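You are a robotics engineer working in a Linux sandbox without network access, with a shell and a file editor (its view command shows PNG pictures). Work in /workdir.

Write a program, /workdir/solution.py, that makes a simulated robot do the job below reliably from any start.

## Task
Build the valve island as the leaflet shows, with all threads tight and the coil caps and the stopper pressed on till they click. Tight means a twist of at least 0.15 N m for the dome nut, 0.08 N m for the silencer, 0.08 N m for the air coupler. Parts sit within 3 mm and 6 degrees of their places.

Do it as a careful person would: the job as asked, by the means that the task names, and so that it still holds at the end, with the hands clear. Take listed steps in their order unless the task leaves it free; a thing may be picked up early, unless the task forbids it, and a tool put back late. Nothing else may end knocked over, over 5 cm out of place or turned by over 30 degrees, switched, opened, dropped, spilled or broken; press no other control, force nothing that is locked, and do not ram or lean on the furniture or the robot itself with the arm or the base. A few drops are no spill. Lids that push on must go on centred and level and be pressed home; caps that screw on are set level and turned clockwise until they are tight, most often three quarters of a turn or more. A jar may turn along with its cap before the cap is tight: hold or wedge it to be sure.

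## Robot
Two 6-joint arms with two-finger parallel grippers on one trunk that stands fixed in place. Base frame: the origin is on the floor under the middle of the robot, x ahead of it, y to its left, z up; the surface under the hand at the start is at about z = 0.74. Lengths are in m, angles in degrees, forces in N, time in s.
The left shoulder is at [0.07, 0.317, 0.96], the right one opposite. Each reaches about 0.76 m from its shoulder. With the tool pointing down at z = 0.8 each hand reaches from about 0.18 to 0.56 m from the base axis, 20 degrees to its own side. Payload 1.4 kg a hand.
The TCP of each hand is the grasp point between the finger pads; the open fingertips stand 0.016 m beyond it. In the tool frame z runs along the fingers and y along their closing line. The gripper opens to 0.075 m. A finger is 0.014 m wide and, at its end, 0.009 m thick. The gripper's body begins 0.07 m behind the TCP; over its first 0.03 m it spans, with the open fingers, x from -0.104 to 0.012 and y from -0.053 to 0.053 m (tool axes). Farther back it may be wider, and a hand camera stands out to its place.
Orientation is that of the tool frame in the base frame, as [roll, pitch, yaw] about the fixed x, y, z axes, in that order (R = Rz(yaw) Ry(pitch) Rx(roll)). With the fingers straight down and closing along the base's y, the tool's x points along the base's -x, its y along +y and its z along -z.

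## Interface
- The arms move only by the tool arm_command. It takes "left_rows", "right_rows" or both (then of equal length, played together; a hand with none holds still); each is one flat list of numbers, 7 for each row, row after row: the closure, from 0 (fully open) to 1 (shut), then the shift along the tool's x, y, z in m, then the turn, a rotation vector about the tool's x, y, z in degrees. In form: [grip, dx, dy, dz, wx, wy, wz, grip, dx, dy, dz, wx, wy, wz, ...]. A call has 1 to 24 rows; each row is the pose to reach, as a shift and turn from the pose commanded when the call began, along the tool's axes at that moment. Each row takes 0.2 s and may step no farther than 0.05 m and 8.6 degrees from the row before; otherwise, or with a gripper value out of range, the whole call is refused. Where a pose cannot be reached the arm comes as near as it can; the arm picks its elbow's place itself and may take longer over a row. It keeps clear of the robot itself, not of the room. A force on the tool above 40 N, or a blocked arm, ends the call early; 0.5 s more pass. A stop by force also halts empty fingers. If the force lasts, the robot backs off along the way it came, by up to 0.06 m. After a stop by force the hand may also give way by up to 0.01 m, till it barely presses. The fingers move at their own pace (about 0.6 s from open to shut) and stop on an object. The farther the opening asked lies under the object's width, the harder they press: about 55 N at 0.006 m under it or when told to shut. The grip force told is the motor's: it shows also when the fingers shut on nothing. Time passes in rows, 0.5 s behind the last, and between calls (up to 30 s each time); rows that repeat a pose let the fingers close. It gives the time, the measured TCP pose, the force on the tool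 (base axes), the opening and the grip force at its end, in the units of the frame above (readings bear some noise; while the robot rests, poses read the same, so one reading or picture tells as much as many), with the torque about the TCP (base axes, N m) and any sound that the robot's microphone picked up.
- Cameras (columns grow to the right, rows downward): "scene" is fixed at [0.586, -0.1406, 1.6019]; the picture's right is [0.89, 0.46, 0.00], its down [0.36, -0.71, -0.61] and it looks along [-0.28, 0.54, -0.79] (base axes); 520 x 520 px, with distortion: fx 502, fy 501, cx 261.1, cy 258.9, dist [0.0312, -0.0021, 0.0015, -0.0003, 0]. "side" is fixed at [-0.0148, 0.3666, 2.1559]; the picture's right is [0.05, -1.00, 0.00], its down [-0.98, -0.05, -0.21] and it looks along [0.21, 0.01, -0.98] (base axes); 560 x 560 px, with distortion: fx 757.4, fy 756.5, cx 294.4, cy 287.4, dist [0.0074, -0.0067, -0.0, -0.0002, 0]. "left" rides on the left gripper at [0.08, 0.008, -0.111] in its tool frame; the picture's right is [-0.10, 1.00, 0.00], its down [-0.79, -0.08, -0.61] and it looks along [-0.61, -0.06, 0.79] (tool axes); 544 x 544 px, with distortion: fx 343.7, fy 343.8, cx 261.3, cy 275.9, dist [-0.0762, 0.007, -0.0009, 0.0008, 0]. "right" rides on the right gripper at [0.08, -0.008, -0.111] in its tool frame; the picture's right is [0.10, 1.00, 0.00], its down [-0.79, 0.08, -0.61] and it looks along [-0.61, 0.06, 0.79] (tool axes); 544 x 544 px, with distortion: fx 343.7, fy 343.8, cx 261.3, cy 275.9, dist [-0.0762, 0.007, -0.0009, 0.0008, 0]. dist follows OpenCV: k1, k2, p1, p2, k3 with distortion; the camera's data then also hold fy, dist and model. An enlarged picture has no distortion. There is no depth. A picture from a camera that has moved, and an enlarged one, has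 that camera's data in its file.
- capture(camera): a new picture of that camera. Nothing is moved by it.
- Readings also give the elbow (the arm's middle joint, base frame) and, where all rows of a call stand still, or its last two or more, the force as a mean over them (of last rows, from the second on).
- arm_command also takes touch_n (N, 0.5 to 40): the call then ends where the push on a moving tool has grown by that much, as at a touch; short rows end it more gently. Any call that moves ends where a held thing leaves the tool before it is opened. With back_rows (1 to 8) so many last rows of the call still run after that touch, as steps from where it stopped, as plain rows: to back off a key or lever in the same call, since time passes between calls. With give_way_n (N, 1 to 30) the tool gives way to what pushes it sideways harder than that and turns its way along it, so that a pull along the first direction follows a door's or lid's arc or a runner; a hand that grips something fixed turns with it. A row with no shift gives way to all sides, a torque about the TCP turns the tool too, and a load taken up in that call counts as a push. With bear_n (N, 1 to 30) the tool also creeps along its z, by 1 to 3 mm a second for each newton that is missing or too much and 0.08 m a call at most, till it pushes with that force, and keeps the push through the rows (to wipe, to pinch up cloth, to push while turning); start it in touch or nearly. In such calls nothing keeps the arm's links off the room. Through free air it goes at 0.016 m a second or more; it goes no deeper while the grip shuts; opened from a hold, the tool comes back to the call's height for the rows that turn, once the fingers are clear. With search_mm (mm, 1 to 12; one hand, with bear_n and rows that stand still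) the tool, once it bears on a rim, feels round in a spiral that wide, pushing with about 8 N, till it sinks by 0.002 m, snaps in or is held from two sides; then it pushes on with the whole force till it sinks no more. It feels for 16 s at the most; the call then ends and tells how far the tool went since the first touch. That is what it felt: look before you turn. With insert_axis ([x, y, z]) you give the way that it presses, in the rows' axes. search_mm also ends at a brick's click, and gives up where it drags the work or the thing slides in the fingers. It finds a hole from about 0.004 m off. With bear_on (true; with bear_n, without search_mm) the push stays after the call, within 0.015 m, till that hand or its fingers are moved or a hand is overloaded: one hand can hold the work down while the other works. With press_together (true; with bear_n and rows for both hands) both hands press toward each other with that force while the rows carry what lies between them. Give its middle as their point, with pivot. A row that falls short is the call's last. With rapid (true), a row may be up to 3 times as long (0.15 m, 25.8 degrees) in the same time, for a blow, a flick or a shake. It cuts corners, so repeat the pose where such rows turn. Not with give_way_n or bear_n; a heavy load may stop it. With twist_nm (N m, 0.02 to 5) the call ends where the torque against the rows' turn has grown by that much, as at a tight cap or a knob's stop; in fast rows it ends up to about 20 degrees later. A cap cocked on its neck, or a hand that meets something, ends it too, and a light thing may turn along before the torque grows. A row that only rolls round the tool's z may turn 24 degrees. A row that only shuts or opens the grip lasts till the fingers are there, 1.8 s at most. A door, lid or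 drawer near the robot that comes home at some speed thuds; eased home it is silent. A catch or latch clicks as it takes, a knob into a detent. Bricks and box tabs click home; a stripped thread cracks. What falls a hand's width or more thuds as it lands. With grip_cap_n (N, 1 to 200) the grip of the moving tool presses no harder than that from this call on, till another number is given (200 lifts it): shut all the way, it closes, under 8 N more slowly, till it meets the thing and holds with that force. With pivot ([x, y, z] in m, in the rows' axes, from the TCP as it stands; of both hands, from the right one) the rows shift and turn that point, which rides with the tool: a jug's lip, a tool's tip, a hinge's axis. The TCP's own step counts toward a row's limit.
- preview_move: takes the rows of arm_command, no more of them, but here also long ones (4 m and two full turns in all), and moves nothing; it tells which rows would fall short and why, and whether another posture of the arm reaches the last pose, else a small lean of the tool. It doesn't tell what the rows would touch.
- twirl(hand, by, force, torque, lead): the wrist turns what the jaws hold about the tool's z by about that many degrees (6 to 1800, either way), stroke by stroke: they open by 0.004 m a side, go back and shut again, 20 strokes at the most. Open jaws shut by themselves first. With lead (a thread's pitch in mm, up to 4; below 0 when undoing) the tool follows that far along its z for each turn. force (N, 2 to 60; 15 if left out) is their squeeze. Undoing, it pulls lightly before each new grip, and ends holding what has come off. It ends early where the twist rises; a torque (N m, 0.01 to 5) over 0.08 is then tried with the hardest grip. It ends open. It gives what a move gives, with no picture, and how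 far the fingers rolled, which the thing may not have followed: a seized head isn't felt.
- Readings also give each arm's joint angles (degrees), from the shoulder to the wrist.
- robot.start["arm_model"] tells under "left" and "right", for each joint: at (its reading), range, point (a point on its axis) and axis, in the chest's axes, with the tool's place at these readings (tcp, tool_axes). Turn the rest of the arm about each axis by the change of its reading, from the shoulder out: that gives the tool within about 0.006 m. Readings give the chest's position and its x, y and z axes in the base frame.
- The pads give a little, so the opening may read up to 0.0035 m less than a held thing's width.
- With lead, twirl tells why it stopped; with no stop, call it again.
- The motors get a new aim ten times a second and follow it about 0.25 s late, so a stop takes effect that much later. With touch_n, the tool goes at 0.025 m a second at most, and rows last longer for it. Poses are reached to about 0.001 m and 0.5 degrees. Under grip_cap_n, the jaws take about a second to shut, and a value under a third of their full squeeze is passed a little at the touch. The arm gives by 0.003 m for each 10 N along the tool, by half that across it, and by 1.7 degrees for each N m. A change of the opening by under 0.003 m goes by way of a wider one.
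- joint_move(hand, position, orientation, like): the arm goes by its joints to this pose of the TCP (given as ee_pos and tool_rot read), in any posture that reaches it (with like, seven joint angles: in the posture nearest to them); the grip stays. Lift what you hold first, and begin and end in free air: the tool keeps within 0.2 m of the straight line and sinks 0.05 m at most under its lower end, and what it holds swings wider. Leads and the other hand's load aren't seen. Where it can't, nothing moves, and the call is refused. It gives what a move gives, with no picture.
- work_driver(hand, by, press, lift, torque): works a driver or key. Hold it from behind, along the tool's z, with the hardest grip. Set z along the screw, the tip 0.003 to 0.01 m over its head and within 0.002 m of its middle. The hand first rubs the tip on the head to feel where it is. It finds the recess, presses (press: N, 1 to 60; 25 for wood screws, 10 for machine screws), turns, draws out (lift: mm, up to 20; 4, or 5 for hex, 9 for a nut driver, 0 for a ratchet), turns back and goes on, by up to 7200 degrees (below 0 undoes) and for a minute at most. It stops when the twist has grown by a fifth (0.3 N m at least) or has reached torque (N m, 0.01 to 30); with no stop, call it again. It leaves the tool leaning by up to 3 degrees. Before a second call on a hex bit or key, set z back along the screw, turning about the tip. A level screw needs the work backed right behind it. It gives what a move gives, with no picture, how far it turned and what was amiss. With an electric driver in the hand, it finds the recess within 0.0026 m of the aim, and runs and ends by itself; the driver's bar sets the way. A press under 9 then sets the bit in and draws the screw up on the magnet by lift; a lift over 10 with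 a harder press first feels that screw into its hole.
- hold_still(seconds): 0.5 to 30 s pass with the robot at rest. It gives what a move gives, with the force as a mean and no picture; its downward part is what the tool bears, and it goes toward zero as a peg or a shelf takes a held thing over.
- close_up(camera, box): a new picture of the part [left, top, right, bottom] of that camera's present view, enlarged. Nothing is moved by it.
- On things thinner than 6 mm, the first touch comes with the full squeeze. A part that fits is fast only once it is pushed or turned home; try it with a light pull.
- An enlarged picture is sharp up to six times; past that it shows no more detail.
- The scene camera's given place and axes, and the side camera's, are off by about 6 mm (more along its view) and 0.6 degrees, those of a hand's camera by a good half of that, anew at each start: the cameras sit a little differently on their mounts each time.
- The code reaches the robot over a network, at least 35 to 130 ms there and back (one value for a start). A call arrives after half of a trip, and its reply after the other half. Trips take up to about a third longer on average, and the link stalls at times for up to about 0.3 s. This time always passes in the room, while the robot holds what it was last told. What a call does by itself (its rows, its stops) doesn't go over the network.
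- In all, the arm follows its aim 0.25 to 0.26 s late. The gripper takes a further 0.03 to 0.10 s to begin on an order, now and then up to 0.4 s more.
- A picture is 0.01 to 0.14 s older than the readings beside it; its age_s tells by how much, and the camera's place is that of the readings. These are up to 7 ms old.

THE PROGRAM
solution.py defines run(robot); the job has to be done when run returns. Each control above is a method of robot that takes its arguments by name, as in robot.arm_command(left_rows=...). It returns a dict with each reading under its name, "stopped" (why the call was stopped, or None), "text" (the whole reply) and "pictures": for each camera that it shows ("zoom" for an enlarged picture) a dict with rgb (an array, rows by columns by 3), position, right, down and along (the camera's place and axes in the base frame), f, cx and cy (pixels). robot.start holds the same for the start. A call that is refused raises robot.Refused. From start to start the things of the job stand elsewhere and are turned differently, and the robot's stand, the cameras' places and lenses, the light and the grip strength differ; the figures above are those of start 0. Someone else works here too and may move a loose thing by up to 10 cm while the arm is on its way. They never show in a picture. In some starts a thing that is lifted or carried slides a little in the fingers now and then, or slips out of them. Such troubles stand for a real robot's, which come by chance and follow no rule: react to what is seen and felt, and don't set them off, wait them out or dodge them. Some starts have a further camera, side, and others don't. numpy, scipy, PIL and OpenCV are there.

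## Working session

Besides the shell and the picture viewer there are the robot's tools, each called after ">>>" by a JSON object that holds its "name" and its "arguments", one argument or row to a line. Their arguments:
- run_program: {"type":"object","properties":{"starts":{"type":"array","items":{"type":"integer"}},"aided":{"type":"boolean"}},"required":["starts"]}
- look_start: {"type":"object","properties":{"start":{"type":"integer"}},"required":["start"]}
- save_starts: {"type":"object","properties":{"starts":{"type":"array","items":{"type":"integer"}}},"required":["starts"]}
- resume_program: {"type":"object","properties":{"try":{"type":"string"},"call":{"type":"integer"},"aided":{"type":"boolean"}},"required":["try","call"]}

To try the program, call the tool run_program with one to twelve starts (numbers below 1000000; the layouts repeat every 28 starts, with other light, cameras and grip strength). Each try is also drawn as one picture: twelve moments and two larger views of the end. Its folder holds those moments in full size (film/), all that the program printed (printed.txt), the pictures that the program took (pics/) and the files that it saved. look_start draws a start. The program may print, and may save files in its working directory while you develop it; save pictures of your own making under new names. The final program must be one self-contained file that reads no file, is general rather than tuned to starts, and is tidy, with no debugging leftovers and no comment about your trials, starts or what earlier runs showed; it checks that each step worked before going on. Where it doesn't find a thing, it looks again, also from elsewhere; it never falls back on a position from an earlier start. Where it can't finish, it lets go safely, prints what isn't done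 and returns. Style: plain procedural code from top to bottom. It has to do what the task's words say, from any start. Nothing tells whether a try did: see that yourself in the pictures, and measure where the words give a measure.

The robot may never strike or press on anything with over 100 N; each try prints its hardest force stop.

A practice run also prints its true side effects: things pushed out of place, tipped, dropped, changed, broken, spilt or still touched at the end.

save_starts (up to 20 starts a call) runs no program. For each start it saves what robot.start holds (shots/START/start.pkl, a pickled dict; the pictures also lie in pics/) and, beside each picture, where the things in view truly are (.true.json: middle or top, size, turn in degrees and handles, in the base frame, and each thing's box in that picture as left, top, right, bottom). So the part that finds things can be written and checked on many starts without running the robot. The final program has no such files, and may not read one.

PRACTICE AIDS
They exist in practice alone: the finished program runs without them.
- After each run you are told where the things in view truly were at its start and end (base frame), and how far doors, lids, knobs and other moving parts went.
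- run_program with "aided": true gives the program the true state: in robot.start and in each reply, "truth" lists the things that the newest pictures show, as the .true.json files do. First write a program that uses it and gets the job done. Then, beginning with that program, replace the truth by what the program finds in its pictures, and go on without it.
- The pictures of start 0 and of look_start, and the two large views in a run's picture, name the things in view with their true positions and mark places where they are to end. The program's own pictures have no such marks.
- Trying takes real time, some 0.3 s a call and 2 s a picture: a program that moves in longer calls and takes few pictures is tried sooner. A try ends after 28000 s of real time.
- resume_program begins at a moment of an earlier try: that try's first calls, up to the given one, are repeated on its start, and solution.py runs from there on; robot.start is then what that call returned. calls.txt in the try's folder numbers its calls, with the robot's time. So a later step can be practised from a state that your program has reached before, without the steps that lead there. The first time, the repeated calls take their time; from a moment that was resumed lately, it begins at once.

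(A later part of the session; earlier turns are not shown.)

>>> {"name": "run_program", "arguments": {
  "starts": [6,11,13,14,15,19,20,22,23,25,26,2]
}}

```text
start 6: the program ran to its end; ended at 79 s after 45 calls; force stops 0; side effects: none; picture: runs/027_start6/film.png
truly, at the start (base frame, m): valve manifold middle [0.412, 0.027, 0.776], turned -133.0 degrees; valve gasket middle [0.709, 0.2, 0.741], turned 37.0 degrees; air valve middle [0.75, 0.128, 0.764], turned 148.0 degrees; solenoid coil middle [0.154, -0.128, 0.753], turned 145.0 degrees; valve gasket middle [0.577, 0.299, 0.741], turned 142.0 degrees; air valve middle [0.639, 0.083, 0.764], turned -95.0 degrees; solenoid coil middle [0.203, -0.066, 0.753], turned -61.0 degrees; valve gasket middle [0.577, 0.134, 0.741], turned -132.0 degrees; air valve middle [0.696, -0.017, 0.764], turned 152.0 degrees; solenoid coil middle [0.314, 0.061, 0.753], turned 157.0 degrees; clamp bar middle [0.404, -0.176, 0.744], turned 40.0 degrees; coil cap middle [0.3, -0.211, 0.747], turned 158.0 degrees; coil cap middle [0.197, -0.273, 0.747], turned -145.0 degrees; coil cap middle [0.417, -0.104, 0.747], turned -63.0 degrees; dome nut middle [0.364, 0.122, 0.746], turned 156.0 degrees; dome nut middle [0.279, -0.093, 0.746], turned -136.0 degrees
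truly, at the end (base frame, m): valve manifold middle [0.412, 0.027, 0.776], turned -133.0 degrees; valve gasket middle [0.709, 0.2, 0.741], turned 37.0 degrees; air valve middle [0.75, 0.128, 0.764], turned 148.0 degrees; solenoid coil middle [0.154, -0.128, 0.753], turned 145.0 degrees; valve gasket middle [0.577, 0.299, 0.741], turned 142.0 degrees; air valve middle [0.639, 0.083, 0.764], turned -95.0 degrees; solenoid coil middle [0.203, -0.066, 0.753], turned -61.0 degrees; valve gasket middle [0.577, 0.134, 0.741], turned -132.0 degrees; air valve middle [0.696, -0.017, 0.764], turned 152.0 degrees; solenoid coil middle [0.314, 0.061, 0.753], turned 157.0 degrees; clamp bar middle [0.404, -0.176, 0.744], turned 40.0 degrees; coil cap middle [0.3, -0.211, 0.747], turned 158.0 degrees; coil cap middle [0.197, -0.273, 0.747], turned -145.0 degrees; coil cap middle [0.417, -0.104, 0.747], turned -63.0 degrees; dome nut middle [0.364, 0.122, 0.746], turned 156.0 degrees; dome nut middle [0.279, -0.093, 0.746], turned -136.0 degrees
et_bearings(cell);take_stock(cell,view);search(cell,view,lambda:all(shortfall(cell,kind)<=0 for kind in WANTED),8);keep('opening',light(cell));log('OPENED');return cell
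                                                                       ~~~~~~^^^^^^^^^^^^^^^^^^^^^^^^^^^^^^^^^^^^^^^^^^^^^^^^^^^^^^^^^^^^^^^^^^^^
  File "/workdir/runs/027_start6/prog_used.py", line 1747, in search
    need *= np.where(in_plain_view(cell, view, places) | (gap_to(obstacles(cell)[1:], places) < 0), 1, 4)
ValueError: non-broadcastable output operand with shape (1320,) doesn't match the broadcast shape (1320,1320)

start 11: the program ran to its end; ended at 78 s after 46 calls; force stops 0; side effects: none; picture: runs/027_start11/film.png
truly, at the start (base frame, m): valve manifold middle [0.451, -0.077, 0.776], turned -46.0 degrees; valve gasket middle [0.293, 0.289, 0.741], turned 159.0 degrees; air valve middle [0.325, -0.078, 0.764], turned -119.0 degrees; solenoid coil middle [0.392, -0.134, 0.753], turned 14.0 degrees; valve gasket middle [0.428, 0.159, 0.741], turned 163.0 degrees; air valve middle [0.252, -0.015, 0.764], turned 0.0 degrees; solenoid coil middle [0.699, -0.231, 0.753], turned 118.0 degrees; valve gasket middle [0.462, 0.271, 0.741], turned 41.0 degrees; air valve middle [0.406, 0.35, 0.764], turned 31.0 degrees; solenoid coil middle [0.622, -0.28, 0.753], turned 3.0 degrees; clamp bar middle [0.305, 0.165, 0.744], turned -39.0 degrees; coil cap middle [0.586, -0.206, 0.747], turned 59.0 degrees; coil cap middle [0.612, -0.357, 0.747], turned 50.0 degrees; coil cap middle [0.451, -0.202, 0.747], turned 39.0 degrees; dome nut middle [0.74, -0.311, 0.746], turned 98.0 degrees; dome nut middle [0.516, -0.288, 0.746], turned -97.0 degrees
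truly, at the end (base frame, m): valve manifold middle [0.451, -0.077, 0.776], turned -46.0 degrees; valve gasket middle [0.293, 0.289, 0.741], turned 159.0 degrees; air valve middle [0.325, -0.078, 0.764], turned -119.0 degrees; solenoid coil middle [0.392, -0.134, 0.753], turned 14.0 degrees; valve gasket middle [0.428, 0.159, 0.741], turned 163.0 degrees; air valve middle [0.252, -0.015, 0.764], turned 0.0 degrees; solenoid coil middle [0.699, -0.231, 0.753], turned 118.0 degrees; valve gasket middle [0.462, 0.271, 0.741], turned 41.0 degrees; air valve middle [0.406, 0.35, 0.764], turned 31.0 degrees; solenoid coil middle [0.622, -0.28, 0.753], turned 3.0 degrees; clamp bar middle [0.305, 0.165, 0.744], turned -39.0 degrees; coil cap middle [0.586, -0.206, 0.747], turned 59.0 degrees; coil cap middle [0.612, -0.357, 0.747], turned 50.0 degrees; coil cap middle [0.451, -0.202, 0.747], turned 39.0 degrees; dome nut middle [0.74, -0.311, 0.746], turned 98.0 degrees; dome nut middle [0.516, -0.288, 0.746], turned -97.0 degrees
t_bearings(cell);take_stock(cell,view);search(cell,view,lambda:all(shortfall(cell,kind)<=0 for kind in WANTED),8);keep('opening',light(cell));log('OPENED');return cell
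                                                                       ~~~~~~^^^^^^^^^^^^^^^^^^^^^^^^^^^^^^^^^^^^^^^^^^^^^^^^^^^^^^^^^^^^^^^^^^^^
  File "/workdir/runs/027_start11/prog_used.py", line 1747, in search
    need *= np.where(in_plain_view(cell, view, places) | (gap_to(obstacles(cell)[1:], places) < 0), 1, 4)
ValueError: non-broadcastable output operand with shape (1320,) doesn't match the broadcast shape (1320,1320)

start 13: the program ran to its end; ended at 80 s after 46 calls; force stops 0; side effects: none; picture: runs/027_start13/film.png
truly, at the start (base frame, m): valve manifold middle [0.411, -0.053, 0.776], turned -51.0 degrees; valve gasket middle [0.224, 0.107, 0.741], turned -148.0 degrees; air valve middle [0.612, 0.226, 0.764], turned -59.0 degrees; solenoid coil middle [0.713, -0.116, 0.753], turned 24.0 degrees; valve gasket middle [0.358, 0.212, 0.741], turned 36.0 degrees; air valve middle [0.359, 0.358, 0.764], turned -23.0 degrees; solenoid coil middle [0.7, 0.139, 0.753], turned 31.0 degrees; valve gasket middle [0.155, 0.26, 0.741], turned -59.0 degrees; air valve middle [0.424, 0.169, 0.764], turned -52.0 degrees; solenoid coil middle [0.598, -0.075, 0.753], turned -137.0 degrees; clamp bar middle [0.551, 0.077, 0.751], turned -49.0 degrees; coil cap middle [0.65, -0.221, 0.747], turned -46.0 degrees; coil cap middle [0.465, 0.019, 0.747], turned 108.0 degrees; coil cap middle [0.598, -0.248, 0.747], turned -96.0 degrees; dome nut middle [0.687, -0.164, 0.746], turned 97.0 degrees; dome nut middle [0.718, -0.282, 0.746], turned -86.0 degrees
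truly, at the end (base frame, m): valve manifold middle [0.411, -0.053, 0.776], turned -51.0 degrees; valve gasket middle [0.224, 0.107, 0.741], turned -148.0 degrees; air valve middle [0.612, 0.226, 0.764], turned -59.0 degrees; solenoid coil middle [0.713, -0.116, 0.753], turned 24.0 degrees; valve gasket middle [0.358, 0.212, 0.741], turned 36.0 degrees; air valve middle [0.359, 0.358, 0.764], turned -23.0 degrees; solenoid coil middle [0.7, 0.139, 0.753], turned 31.0 degrees; valve gasket middle [0.155, 0.26, 0.741], turned -59.0 degrees; air valve middle [0.424, 0.169, 0.764], turned -52.0 degrees; solenoid coil middle [0.598, -0.075, 0.753], turned -137.0 degrees; clamp bar middle [0.551, 0.077, 0.751], turned -49.0 degrees; coil cap middle [0.65, -0.221, 0.747], turned -46.0 degrees; coil cap middle [0.465, 0.019, 0.747], turned 108.0 degrees; coil cap middle [0.598, -0.248, 0.747], turned -96.0 degrees; dome nut middle [0.687, -0.164, 0.746], turned 97.0 degrees; dome nut middle [0.718, -0.282, 0.746], turned -86.0 degrees
t_bearings(cell);take_stock(cell,view);search(cell,view,lambda:all(shortfall(cell,kind)<=0 for kind in WANTED),8);keep('opening',light(cell));log('OPENED');return cell
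                                                                       ~~~~~~^^^^^^^^^^^^^^^^^^^^^^^^^^^^^^^^^^^^^^^^^^^^^^^^^^^^^^^^^^^^^^^^^^^^
  File "/workdir/runs/027_start13/prog_used.py", line 1747, in search
    need *= np.where(in_plain_view(cell, view, places) | (gap_to(obstacles(cell)[1:], places) < 0), 1, 4)
ValueError: non-broadcastable output operand with shape (1320,) doesn't match the broadcast shape (1320,1320)

start 14: the program ran to its end; ended at 9 s after 10 calls; force stops 0; side effects: none; picture: runs/027_start14/film.png
truly, at the start (base frame, m): valve manifold middle [0.465, -0.046, 0.776], turned -97.0 degrees; valve gasket middle [0.363, -0.044, 0.741], turned -66.0 degrees; air valve middle [0.606, 0.336, 0.764], turned -87.0 degrees; solenoid coil middle [0.37, -0.308, 0.753], turned -101.0 degrees; valve gasket middle [0.395, 0.215, 0.741], turned 169.0 degrees; air valve middle [0.662, 0.272, 0.764], turned -37.0 degrees; solenoid coil middle [0.508, -0.42, 0.753], turned 3.0 degrees; valve gasket middle [0.373, 0.11, 0.741], turned 0.0 degrees; air valve middle [0.505, 0.355, 0.764], turned 173.0 degrees; solenoid coil middle [0.561, -0.256, 0.753], turned 98.0 degrees; clamp bar middle [0.647, 0.131, 0.744], turned 147.0 degrees; coil cap middle [0.423, -0.281, 0.747], turned 58.0 degrees; coil cap middle [0.391, -0.463, 0.747], turned 17.0 degrees; coil cap middle [0.364, -0.214, 0.747], turned 43.0 degrees; dome nut middle [0.727, -0.002, 0.746], turned -66.0 degrees; dome nut middle [0.568, -0.184, 0.746], turned -105.0 degrees
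truly, at the end (base frame, m): valve manifold middle [0.465, -0.046, 0.776], turned -97.0 degrees; valve gasket middle [0.363, -0.044, 0.741], turned -66.0 degrees; air valve middle [0.606, 0.336, 0.764], turned -87.0 degrees; solenoid coil middle [0.37, -0.308, 0.753], turned -101.0 degrees; valve gasket middle [0.395, 0.215, 0.741], turned 169.0 degrees; air valve middle [0.662, 0.272, 0.764], turned -37.0 degrees; solenoid coil middle [0.508, -0.42, 0.753], turned 3.0 degrees; valve gasket middle [0.373, 0.11, 0.741], turned 0.0 degrees; air valve middle [0.505, 0.355, 0.764], turned 173.0 degrees; solenoid coil middle [0.561, -0.256, 0.753], turned 98.0 degrees; clamp bar middle [0.647, 0.131, 0.744], turned 147.0 degrees; coil cap middle [0.423, -0.281, 0.747], turned 58.0 degrees; coil cap middle [0.391, -0.463, 0.747], turned 17.0 degrees; coil cap middle [0.364, -0.214, 0.747], turned 43.0 degrees; dome nut middle [0.727, -0.002, 0.746], turned -66.0 degrees; dome nut middle [0.568, -0.184, 0.746], turned -105.0 degrees
^^^^^^^^^^
  File "/workdir/dev/exp13.py", line 4, in run
    cell=opening(robot)
  File "/workdir/dev/rig.py", line 127, in opening
    cell=new_cell(robot);view=get_bearings(cell);take_stock(cell,view);search(cell,view,lambda:all(shortfall(cell,kind)<=0 for kind in WANTED),8);keep('opening',light(cell));log('OPENED');return cell
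                              ~~~~~~~~~~~~^^^^^^
  File "/workdir/runs/027_start14/prog_used.py", line 1682, in get_bearings
    seen = inverse(view.pose) @ work.pose
                                ^^^^^^^^^
AttributeError: 'NoneType' object has no attribute 'pose'

start 15: the program ran to its end; ended at 77 s after 46 calls; force stops 0; side effects: none; picture: runs/027_start15/film.png
truly, at the start (base frame, m): valve manifold middle [0.34, 0.327, 0.776], turned -77.0 degrees; valve gasket middle [0.498, 0.525, 0.741], turned 35.0 degrees; air valve middle [0.283, 0.549, 0.764], turned 24.0 degrees; solenoid coil middle [0.57, 0.045, 0.753], turned 158.0 degrees; valve gasket middle [0.521, 0.616, 0.741], turned 18.0 degrees; air valve middle [0.389, 0.684, 0.764], turned -2.0 degrees; solenoid coil middle [0.335, -0.136, 0.753], turned -157.0 degrees; valve gasket middle [0.312, 0.678, 0.741], turned -154.0 degrees; air valve middle [0.628, 0.394, 0.764], turned 172.0 degrees; solenoid coil middle [0.358, 0.128, 0.753], turned -15.0 degrees; clamp bar middle [0.612, 0.596, 0.744], turned -111.0 degrees; coil cap middle [0.371, -0.009, 0.747], turned 99.0 degrees; coil cap middle [0.549, 0.14, 0.747], turned -113.0 degrees; coil cap middle [0.628, 0.301, 0.747], turned -26.0 degrees; dome nut middle [0.32, 0.146, 0.746], turned 87.0 degrees; dome nut middle [0.433, 0.076, 0.746], turned -70.0 degrees
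truly, at the end (base frame, m): valve manifold middle [0.34, 0.327, 0.776], turned -77.0 degrees; valve gasket middle [0.498, 0.525, 0.741], turned 35.0 degrees; air valve middle [0.283, 0.549, 0.764], turned 24.0 degrees; solenoid coil middle [0.57, 0.045, 0.753], turned 158.0 degrees; valve gasket middle [0.521, 0.616, 0.741], turned 18.0 degrees; air valve middle [0.389, 0.684, 0.764], turned -2.0 degrees; solenoid coil middle [0.335, -0.136, 0.753], turned -157.0 degrees; valve gasket middle [0.312, 0.678, 0.741], turned -154.0 degrees; air valve middle [0.628, 0.394, 0.764], turned 172.0 degrees; solenoid coil middle [0.358, 0.128, 0.753], turned -15.0 degrees; clamp bar middle [0.612, 0.596, 0.744], turned -111.0 degrees; coil cap middle [0.371, -0.009, 0.747], turned 99.0 degrees; coil cap middle [0.549, 0.14, 0.747], turned -113.0 degrees; coil cap middle [0.628, 0.301, 0.747], turned -26.0 degrees; dome nut middle [0.32, 0.146, 0.746], turned 87.0 degrees; dome nut middle [0.433, 0.076, 0.746], turned -70.0 degrees
t_bearings(cell);take_stock(cell,view);search(cell,view,lambda:all(shortfall(cell,kind)<=0 for kind in WANTED),8);keep('opening',light(cell));log('OPENED');return cell
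                                                                       ~~~~~~^^^^^^^^^^^^^^^^^^^^^^^^^^^^^^^^^^^^^^^^^^^^^^^^^^^^^^^^^^^^^^^^^^^^
  File "/workdir/runs/027_start15/prog_used.py", line 1747, in search
    need *= np.where(in_plain_view(cell, view, places) | (gap_to(obstacles(cell)[1:], places) < 0), 1, 4)
ValueError: non-broadcastable output operand with shape (1320,) doesn't match the broadcast shape (1320,1320)

start 19: the program ran to its end; ended at 74 s after 45 calls; force stops 0; side effects: none; picture: runs/027_start19/film.png
truly, at the start (base frame, m): valve manifold middle [0.467, -0.056, 0.776], turned -89.0 degrees; valve gasket middle [0.534, 0.288, 0.741], turned -92.0 degrees; air valve middle [0.592, 0.078, 0.764], turned 63.0 degrees; solenoid coil middle [0.549, -0.413, 0.753], turned -25.0 degrees; valve gasket middle [0.39, 0.279, 0.741], turned -82.0 degrees; air valve middle [0.602, 0.189, 0.764], turned -80.0 degrees; solenoid coil middle [0.371, -0.266, 0.753], turned 3.0 degrees; valve gasket middle [0.364, 0.045, 0.741], turned 67.0 degrees; air valve middle [0.413, 0.347, 0.764], turned -66.0 degrees; solenoid coil middle [0.412, -0.423, 0.753], turned -16.0 degrees; clamp bar middle [0.734, -0.123, 0.744], turned -110.0 degrees; coil cap middle [0.549, -0.158, 0.747], turned 145.0 degrees; coil cap middle [0.474, -0.383, 0.747], turned -149.0 degrees; coil cap middle [0.469, -0.25, 0.747], turned -114.0 degrees; dome nut middle [0.439, -0.344, 0.746], turned -156.0 degrees; dome nut middle [0.671, -0.19, 0.746], turned -71.0 degrees
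truly, at the end (base frame, m): valve manifold middle [0.467, -0.056, 0.776], turned -89.0 degrees; valve gasket middle [0.534, 0.288, 0.741], turned -92.0 degrees; air valve middle [0.592, 0.078, 0.764], turned 63.0 degrees; solenoid coil middle [0.549, -0.413, 0.753], turned -25.0 degrees; valve gasket middle [0.39, 0.279, 0.741], turned -82.0 degrees; air valve middle [0.602, 0.189, 0.764], turned -80.0 degrees; solenoid coil middle [0.371, -0.266, 0.753], turned 3.0 degrees; valve gasket middle [0.364, 0.045, 0.741], turned 67.0 degrees; air valve middle [0.413, 0.347, 0.764], turned -66.0 degrees; solenoid coil middle [0.412, -0.423, 0.753], turned -16.0 degrees; clamp bar middle [0.734, -0.123, 0.744], turned -110.0 degrees; coil cap middle [0.549, -0.158, 0.747], turned 145.0 degrees; coil cap middle [0.474, -0.383, 0.747], turned -149.0 degrees; coil cap middle [0.469, -0.25, 0.747], turned -114.0 degrees; dome nut middle [0.439, -0.344, 0.746], turned -156.0 degrees; dome nut middle [0.671, -0.19, 0.746], turned -71.0 degrees
t_bearings(cell);take_stock(cell,view);search(cell,view,lambda:all(shortfall(cell,kind)<=0 for kind in WANTED),8);keep('opening',light(cell));log('OPENED');return cell
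                                                                       ~~~~~~^^^^^^^^^^^^^^^^^^^^^^^^^^^^^^^^^^^^^^^^^^^^^^^^^^^^^^^^^^^^^^^^^^^^
  File "/workdir/runs/027_start19/prog_used.py", line 1747, in search
    need *= np.where(in_plain_view(cell, view, places) | (gap_to(obstacles(cell)[1:], places) < 0), 1, 4)
ValueError: non-broadcastable output operand with shape (1320,) doesn't match the broadcast shape (1320,1320)

start 20: the program ran to its end; ended at 75 s after 44 calls; force stops 0; side effects: none; picture: runs/027_start20/film.png
truly, at the start (base frame, m): valve manifold middle [0.305, 0.35, 0.776], turned -90.0 degrees; valve gasket middle [0.489, 0.586, 0.741], turned 155.0 degrees; air valve middle [0.5, 0.498, 0.764], turned 49.0 degrees; solenoid coil middle [0.223, 0.107, 0.753], turned 30.0 degrees; valve gasket middle [0.218, 0.37, 0.741], turned 141.0 degrees; air valve middle [0.409, 0.526, 0.764], turned -117.0 degrees; solenoid coil middle [0.423, 0.09, 0.753], turned -41.0 degrees; valve gasket middle [0.212, 0.466, 0.741], turned 12.0 degrees; air valve middle [0.436, 0.717, 0.764], turned -156.0 degrees; solenoid coil middle [0.271, -0.044, 0.753], turned 142.0 degrees; clamp bar middle [0.46, 0.224, 0.744], turned 87.0 degrees; coil cap middle [0.221, 0.235, 0.747], turned -104.0 degrees; coil cap middle [0.34, -0.069, 0.747], turned -170.0 degrees; coil cap middle [0.298, 0.079, 0.747], turned -172.0 degrees; dome nut middle [0.357, 0.079, 0.746], turned 135.0 degrees; dome nut middle [0.383, 0.187, 0.746], turned 143.0 degrees
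truly, at the end (base frame, m): valve manifold middle [0.305, 0.35, 0.776], turned -90.0 degrees; valve gasket middle [0.489, 0.586, 0.741], turned 155.0 degrees; air valve middle [0.5, 0.498, 0.764], turned 49.0 degrees; solenoid coil middle [0.223, 0.107, 0.753], turned 30.0 degrees; valve gasket middle [0.218, 0.37, 0.741], turned 141.0 degrees; air valve middle [0.409, 0.526, 0.764], turned -117.0 degrees; solenoid coil middle [0.423, 0.09, 0.753], turned -41.0 degrees; valve gasket middle [0.212, 0.466, 0.741], turned 12.0 degrees; air valve middle [0.436, 0.717, 0.764], turned -156.0 degrees; clamp bar middle [0.46, 0.224, 0.744], turned 87.0 degrees; coil cap middle [0.221, 0.235, 0.747], turned -104.0 degrees; coil cap middle [0.34, -0.069, 0.747], turned -170.0 degrees; coil cap middle [0.298, 0.079, 0.747], turned -172.0 degrees; dome nut middle [0.357, 0.079, 0.746], turned 135.0 degrees; dome nut middle [0.383, 0.187, 0.746], turned 143.0 degrees; silencer middle [0.462, 0.017, 0.759], turned 53.0 degrees
t_bearings(cell);take_stock(cell,view);search(cell,view,lambda:all(shortfall(cell,kind)<=0 for kind in WANTED),8);keep('opening',light(cell));log('OPENED');return cell
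                                                                       ~~~~~~^^^^^^^^^^^^^^^^^^^^^^^^^^^^^^^^^^^^^^^^^^^^^^^^^^^^^^^^^^^^^^^^^^^^
  File "/workdir/runs/027_start20/prog_used.py", line 1747, in search
    need *= np.where(in_plain_view(cell, view, places) | (gap_to(obstacles(cell)[1:], places) < 0), 1, 4)
ValueError: non-broadcastable output operand with shape (1320,) doesn't match the broadcast shape (1320,1320)

start 22: the program ran to its end; ended at 80 s after 46 calls; force stops 0; side effects: none; picture: runs/027_start22/film.png
truly, at the start (base frame, m): valve manifold middle [0.484, -0.066, 0.776], turned -87.0 degrees; valve gasket middle [0.438, 0.368, 0.741], turned -170.0 degrees; air valve middle [0.621, 0.287, 0.764], turned 63.0 degrees; solenoid coil middle [0.451, -0.298, 0.753], turned -124.0 degrees; valve gasket middle [0.382, 0.281, 0.741], turned 176.0 degrees; air valve middle [0.726, -0.06, 0.764], turned 41.0 degrees; solenoid coil middle [0.429, -0.371, 0.753], turned -140.0 degrees; valve gasket middle [0.555, 0.129, 0.741], turned -98.0 degrees; air valve middle [0.55, 0.209, 0.764], turned -96.0 degrees; solenoid coil middle [0.381, -0.034, 0.753], turned -32.0 degrees; clamp bar middle [0.615, 0.073, 0.744], turned -89.0 degrees; coil cap middle [0.383, -0.237, 0.747], turned 68.0 degrees; coil cap middle [0.589, -0.306, 0.747], turned -119.0 degrees; coil cap middle [0.496, -0.335, 0.747], turned -179.0 degrees; dome nut middle [0.397, 0.084, 0.746], turned -68.0 degrees; dome nut middle [0.579, -0.228, 0.746], turned 19.0 degrees
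truly, at the end (base frame, m): valve manifold middle [0.484, -0.066, 0.776], turned -87.0 degrees; valve gasket middle [0.438, 0.368, 0.741], turned -170.0 degrees; air valve middle [0.621, 0.287, 0.764], turned 63.0 degrees; solenoid coil middle [0.451, -0.298, 0.753], turned -124.0 degrees; valve gasket middle [0.382, 0.281, 0.741], turned 176.0 degrees; air valve middle [0.726, -0.06, 0.764], turned 41.0 degrees; solenoid coil middle [0.429, -0.371, 0.753], turned -140.0 degrees; valve gasket middle [0.555, 0.129, 0.741], turned -98.0 degrees; air valve middle [0.55, 0.209, 0.764], turned -96.0 degrees; solenoid coil middle [0.381, -0.034, 0.753], turned -32.0 degrees; clamp bar middle [0.615, 0.073, 0.744], turned -89.0 degrees; coil cap middle [0.383, -0.237, 0.747], turned 68.0 degrees; coil cap middle [0.589, -0.306, 0.747], turned -119.0 degrees; coil cap middle [0.496, -0.335, 0.747], turned -179.0 degrees; dome nut middle [0.397, 0.084, 0.746], turned -68.0 degrees; dome nut middle [0.579, -0.228, 0.746], turned 19.0 degrees
t_bearings(cell);take_stock(cell,view);search(cell,view,lambda:all(shortfall(cell,kind)<=0 for kind in WANTED),8);keep('opening',light(cell));log('OPENED');return cell
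                                                                       ~~~~~~^^^^^^^^^^^^^^^^^^^^^^^^^^^^^^^^^^^^^^^^^^^^^^^^^^^^^^^^^^^^^^^^^^^^
  File "/workdir/runs/027_start22/prog_used.py", line 1747, in search
    need *= np.where(in_plain_view(cell, view, places) | (gap_to(obstacles(cell)[1:], places) < 0), 1, 4)
ValueError: non-broadcastable output operand with shape (1320,) doesn't match the broadcast shape (1320,1320)

start 23: the program ran to its end; ended at 82 s after 45 calls; force stops 0; side effects: none; picture: runs/027_start23/film.png
truly, at the start (base frame, m): valve manifold middle [0.413, -0.053, 0.776], turned -47.0 degrees; valve gasket middle [0.259, 0.243, 0.741], turned -41.0 degrees; air valve middle [0.397, 0.353, 0.764], turned -120.0 degrees; solenoid coil middle [0.613, -0.308, 0.753], turned -57.0 degrees; valve gasket middle [0.295, 0.17, 0.741], turned -132.0 degrees; air valve middle [0.377, 0.182, 0.764], turned -75.0 degrees; solenoid coil middle [0.6, -0.22, 0.753], turned 19.0 degrees; valve gasket middle [0.577, -0.102, 0.741], turned 23.0 degrees; air valve middle [0.509, 0.216, 0.764], turned 48.0 degrees; solenoid coil middle [0.662, -0.181, 0.753], turned 9.0 degrees; clamp bar middle [0.168, 0.077, 0.744], turned 144.0 degrees; coil cap middle [0.536, -0.269, 0.747], turned 28.0 degrees; coil cap middle [0.605, -0.031, 0.747], turned -89.0 degrees; coil cap middle [0.536, -0.322, 0.747], turned 65.0 degrees; dome nut middle [0.336, -0.095, 0.746], turned 99.0 degrees; dome nut middle [0.449, 0.111, 0.746], turned -9.0 degrees
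truly, at the end (base frame, m): valve manifold middle [0.413, -0.053, 0.776], turned -47.0 degrees; valve gasket middle [0.259, 0.243, 0.741], turned -41.0 degrees; air valve middle [0.397, 0.353, 0.764], turned -120.0 degrees; solenoid coil middle [0.613, -0.308, 0.753], turned -57.0 degrees; valve gasket middle [0.295, 0.17, 0.741], turned -132.0 degrees; air valve middle [0.377, 0.182, 0.764], turned -75.0 degrees; solenoid coil middle [0.6, -0.22, 0.753], turned 19.0 degrees; valve gasket middle [0.577, -0.102, 0.741], turned 23.0 degrees; air valve middle [0.509, 0.216, 0.764], turned 48.0 degrees; solenoid coil middle [0.662, -0.181, 0.753], turned 9.0 degrees; clamp bar middle [0.168, 0.077, 0.744], turned 144.0 degrees; coil cap middle [0.536, -0.269, 0.747], turned 28.0 degrees; coil cap middle [0.605, -0.031, 0.747], turned -89.0 degrees; coil cap middle [0.536, -0.322, 0.747], turned 65.0 degrees; dome nut middle [0.336, -0.095, 0.746], turned 99.0 degrees; dome nut middle [0.449, 0.111, 0.746], turned -9.0 degrees
t_bearings(cell);take_stock(cell,view);search(cell,view,lambda:all(shortfall(cell,kind)<=0 for kind in WANTED),8);keep('opening',light(cell));log('OPENED');return cell
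                                                                       ~~~~~~^^^^^^^^^^^^^^^^^^^^^^^^^^^^^^^^^^^^^^^^^^^^^^^^^^^^^^^^^^^^^^^^^^^^
  File "/workdir/runs/027_start23/prog_used.py", line 1747, in search
    need *= np.where(in_plain_view(cell, view, places) | (gap_to(obstacles(cell)[1:], places) < 0), 1, 4)
ValueError: non-broadcastable output operand with shape (1320,) doesn't match the broadcast shape (1320,1320)

start 25: the program ran to its end; ended at 71 s after 45 calls; force stops 0; side effects: none; picture: runs/027_start25/film.png
truly, at the start (base frame, m): valve manifold middle [0.48, 0.058, 0.776], turned -84.0 degrees; valve gasket middle [0.381, 0.244, 0.741], turned -35.0 degrees; air valve middle [0.659, 0.343, 0.764], turned 88.0 degrees; solenoid coil middle [0.458, -0.159, 0.753], turned -3.0 degrees; valve gasket middle [0.381, -0.064, 0.741], turned -45.0 degrees; air valve middle [0.59, 0.212, 0.764], turned -133.0 degrees; solenoid coil middle [0.523, -0.262, 0.753], turned -71.0 degrees; valve gasket middle [0.589, 0.119, 0.747], turned -52.0 degrees; air valve middle [0.394, 0.336, 0.764], turned 2.0 degrees; solenoid coil middle [0.523, -0.169, 0.753], turned 133.0 degrees; clamp bar middle [0.67, 0.176, 0.744], turned 110.0 degrees; coil cap middle [0.391, -0.22, 0.747], turned -98.0 degrees; coil cap middle [0.373, -0.337, 0.747], turned 102.0 degrees; coil cap middle [0.46, -0.256, 0.747], turned 110.0 degrees; dome nut middle [0.593, -0.052, 0.746], turned -137.0 degrees; dome nut middle [0.395, -0.146, 0.746], turned -152.0 degrees
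truly, at the end (base frame, m): valve manifold middle [0.48, 0.058, 0.776], turned -84.0 degrees; valve gasket middle [0.381, 0.244, 0.741], turned -35.0 degrees; air valve middle [0.659, 0.343, 0.764], turned 88.0 degrees; solenoid coil middle [0.458, -0.159, 0.753], turned -3.0 degrees; valve gasket middle [0.381, -0.064, 0.741], turned -45.0 degrees; air valve middle [0.59, 0.212, 0.764], turned -133.0 degrees; solenoid coil middle [0.523, -0.262, 0.753], turned -71.0 degrees; valve gasket middle [0.589, 0.119, 0.747], turned -52.0 degrees; air valve middle [0.394, 0.336, 0.764], turned 2.0 degrees; solenoid coil middle [0.523, -0.169, 0.753], turned 133.0 degrees; clamp bar middle [0.67, 0.176, 0.744], turned 110.0 degrees; coil cap middle [0.391, -0.22, 0.747], turned -98.0 degrees; coil cap middle [0.373, -0.337, 0.747], turned 102.0 degrees; coil cap middle [0.46, -0.256, 0.747], turned 110.0 degrees; dome nut middle [0.593, -0.052, 0.746], turned -137.0 degrees; dome nut middle [0.395, -0.146, 0.746], turned -152.0 degrees
t_bearings(cell);take_stock(cell,view);search(cell,view,lambda:all(shortfall(cell,kind)<=0 for kind in WANTED),8);keep('opening',light(cell));log('OPENED');return cell
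                                                                       ~~~~~~^^^^^^^^^^^^^^^^^^^^^^^^^^^^^^^^^^^^^^^^^^^^^^^^^^^^^^^^^^^^^^^^^^^^
  File "/workdir/runs/027_start25/prog_used.py", line 1747, in search
    need *= np.where(in_plain_view(cell, view, places) | (gap_to(obstacles(cell)[1:], places) < 0), 1, 4)
ValueError: non-broadcastable output operand with shape (1320,) doesn't match the broadcast shape (1320,1320)

start 26: the program ran to its end; ended at 77 s after 45 calls; force stops 0; side effects: none; picture: runs/027_start26/film.png
truly, at the start (base frame, m): valve manifold middle [0.463, 0.102, 0.776], turned -135.0 degrees; valve gasket middle [0.696, 0.237, 0.741], turned 112.0 degrees; air valve middle [0.733, 0.139, 0.764], turned 116.0 degrees; solenoid coil middle [0.269, 0.026, 0.753], turned -107.0 degrees; valve gasket middle [0.648, 0.18, 0.741], turned 125.0 degrees; air valve middle [0.795, 0.33, 0.764], turned -121.0 degrees; solenoid coil middle [0.394, 0.161, 0.753], turned -5.0 degrees; valve gasket middle [0.714, 0.382, 0.741], turned -40.0 degrees; air valve middle [0.556, 0.096, 0.764], turned -46.0 degrees; solenoid coil middle [0.232, -0.046, 0.753], turned -95.0 degrees; clamp bar middle [0.376, -0.1, 0.744], turned -17.0 degrees; coil cap middle [0.241, -0.171, 0.747], turned 119.0 degrees; coil cap middle [0.207, -0.103, 0.747], turned -24.0 degrees; coil cap middle [0.545, -0.167, 0.747], turned -20.0 degrees; dome nut middle [0.405, -0.176, 0.746], turned -53.0 degrees; dome nut middle [0.332, -0.243, 0.746], turned -50.0 degrees
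truly, at the end (base frame, m): valve manifold middle [0.463, 0.102, 0.776], turned -135.0 degrees; valve gasket middle [0.696, 0.237, 0.741], turned 112.0 degrees; air valve middle [0.733, 0.139, 0.764], turned 116.0 degrees; solenoid coil middle [0.269, 0.026, 0.753], turned -107.0 degrees; valve gasket middle [0.648, 0.18, 0.741], turned 125.0 degrees; air valve middle [0.795, 0.33, 0.764], turned -121.0 degrees; solenoid coil middle [0.394, 0.161, 0.753], turned -5.0 degrees; valve gasket middle [0.714, 0.382, 0.741], turned -40.0 degrees; air valve middle [0.556, 0.096, 0.764], turned -46.0 degrees; solenoid coil middle [0.232, -0.046, 0.753], turned -95.0 degrees; clamp bar middle [0.376, -0.1, 0.744], turned -17.0 degrees; coil cap middle [0.241, -0.171, 0.747], turned 119.0 degrees; coil cap middle [0.207, -0.103, 0.747], turned -24.0 degrees; coil cap middle [0.545, -0.167, 0.747], turned -20.0 degrees; dome nut middle [0.405, -0.176, 0.746], turned -53.0 degrees; dome nut middle [0.332, -0.243, 0.746], turned -50.0 degrees
t_bearings(cell);take_stock(cell,view);search(cell,view,lambda:all(shortfall(cell,kind)<=0 for kind in WANTED),8);keep('opening',light(cell));log('OPENED');return cell
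                                                                       ~~~~~~^^^^^^^^^^^^^^^^^^^^^^^^^^^^^^^^^^^^^^^^^^^^^^^^^^^^^^^^^^^^^^^^^^^^
  File "/workdir/runs/027_start26/prog_used.py", line 1747, in search
    need *= np.where(in_plain_view(cell, view, places) | (gap_to(obstacles(cell)[1:], places) < 0), 1, 4)
ValueError: non-broadcastable output operand with shape (1320,) doesn't match the broadcast shape (1320,1320)

start 2: the program ran to its end; ended at 81 s after 45 calls; force stops 0; side effects: none; picture: runs/027_start2/film.png
truly, at the start (base frame, m): valve manifold middle [0.249, 0.293, 0.776], turned -92.0 degrees; valve gasket middle [0.267, 0.54, 0.747], turned -85.0 degrees; air valve middle [0.301, 0.686, 0.764], turned -64.0 degrees; solenoid coil middle [0.242, 0.089, 0.753], turned 2.0 degrees; valve gasket middle [0.504, 0.646, 0.741], turned 41.0 degrees; air valve middle [0.483, 0.429, 0.764], turned 120.0 degrees; solenoid coil middle [0.234, 0.01, 0.753], turned 82.0 degrees; valve gasket middle [0.164, 0.339, 0.741], turned 173.0 degrees; air valve middle [0.36, 0.44, 0.764], turned 115.0 degrees; solenoid coil middle [0.178, 0.085, 0.753], turned -35.0 degrees; clamp bar middle [0.389, 0.15, 0.744], turned 104.0 degrees; coil cap middle [0.268, -0.067, 0.747], turned 4.0 degrees; coil cap middle [0.387, 0.087, 0.747], turned -32.0 degrees; coil cap middle [0.213, -0.068, 0.747], turned 132.0 degrees; dome nut middle [0.444, 0.151, 0.746], turned 160.0 degrees; dome nut middle [0.52, 0.264, 0.746], turned 19.0 degrees
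truly, at the end (base frame, m): valve manifold middle [0.249, 0.293, 0.776], turned -92.0 degrees; valve gasket middle [0.267, 0.54, 0.747], turned -85.0 degrees; air valve middle [0.301, 0.686, 0.764], turned -64.0 degrees; solenoid coil middle [0.242, 0.089, 0.753], turned 2.0 degrees; valve gasket middle [0.504, 0.646, 0.741], turned 41.0 degrees; air valve middle [0.483, 0.429, 0.764], turned 120.0 degrees; solenoid coil middle [0.234, 0.01, 0.753], turned 82.0 degrees; valve gasket middle [0.164, 0.339, 0.741], turned 173.0 degrees; air valve middle [0.36, 0.44, 0.764], turned 115.0 degrees; solenoid coil middle [0.178, 0.085, 0.753], turned -35.0 degrees; clamp bar middle [0.389, 0.15, 0.744], turned 104.0 degrees; coil cap middle [0.268, -0.067, 0.747], turned 4.0 degrees; coil cap middle [0.387, 0.087, 0.747], turned -32.0 degrees; coil cap middle [0.213, -0.068, 0.747], turned 132.0 degrees; dome nut middle [0.444, 0.151, 0.746], turned 160.0 degrees; dome nut middle [0.52, 0.264, 0.746], turned 19.0 degrees
et_bearings(cell);take_stock(cell,view);search(cell,view,lambda:all(shortfall(cell,kind)<=0 for kind in WANTED),8);keep('opening',light(cell));log('OPENED');return cell
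                                                                       ~~~~~~^^^^^^^^^^^^^^^^^^^^^^^^^^^^^^^^^^^^^^^^^^^^^^^^^^^^^^^^^^^^^^^^^^^^
  File "/workdir/runs/027_start2/prog_used.py", line 1747, in search
    need *= np.where(in_plain_view(cell, view, places) | (gap_to(obstacles(cell)[1:], places) < 0), 1, 4)
ValueError: non-broadcastable output operand with shape (1320,) doesn't match the broadcast shape (1320,1320)
```

```bash
cd /workdir; awk 'NR%4==0' /tmp/mem.txt | tr '\n' ';'; for r in runs/027_*; do echo $r $(tail -1 $r/log.txt | cut -c1-40); done
```

```text
11:10:36 1298 0.59;11:12:36 861 1.58;runs/027_start11 [46 78/124/15] end
runs/027_start13 [46 80/118/16] end
runs/027_start14 [10 8/26/3] end
runs/027_start15 [46 77/119/16] end
runs/027_start19 [45 74/106/15] end
runs/027_start2 [45 80/122/16] end
runs/027_start20 [44 75/107/15] end
runs/027_start22 [46 80/121/15] end
runs/027_start23 [45 82/121/14] end
runs/027_start25 [45 71/107/15] end
runs/027_start26 [45 77/110/14] end
runs/027_start6 [45 79/121/15] end
```

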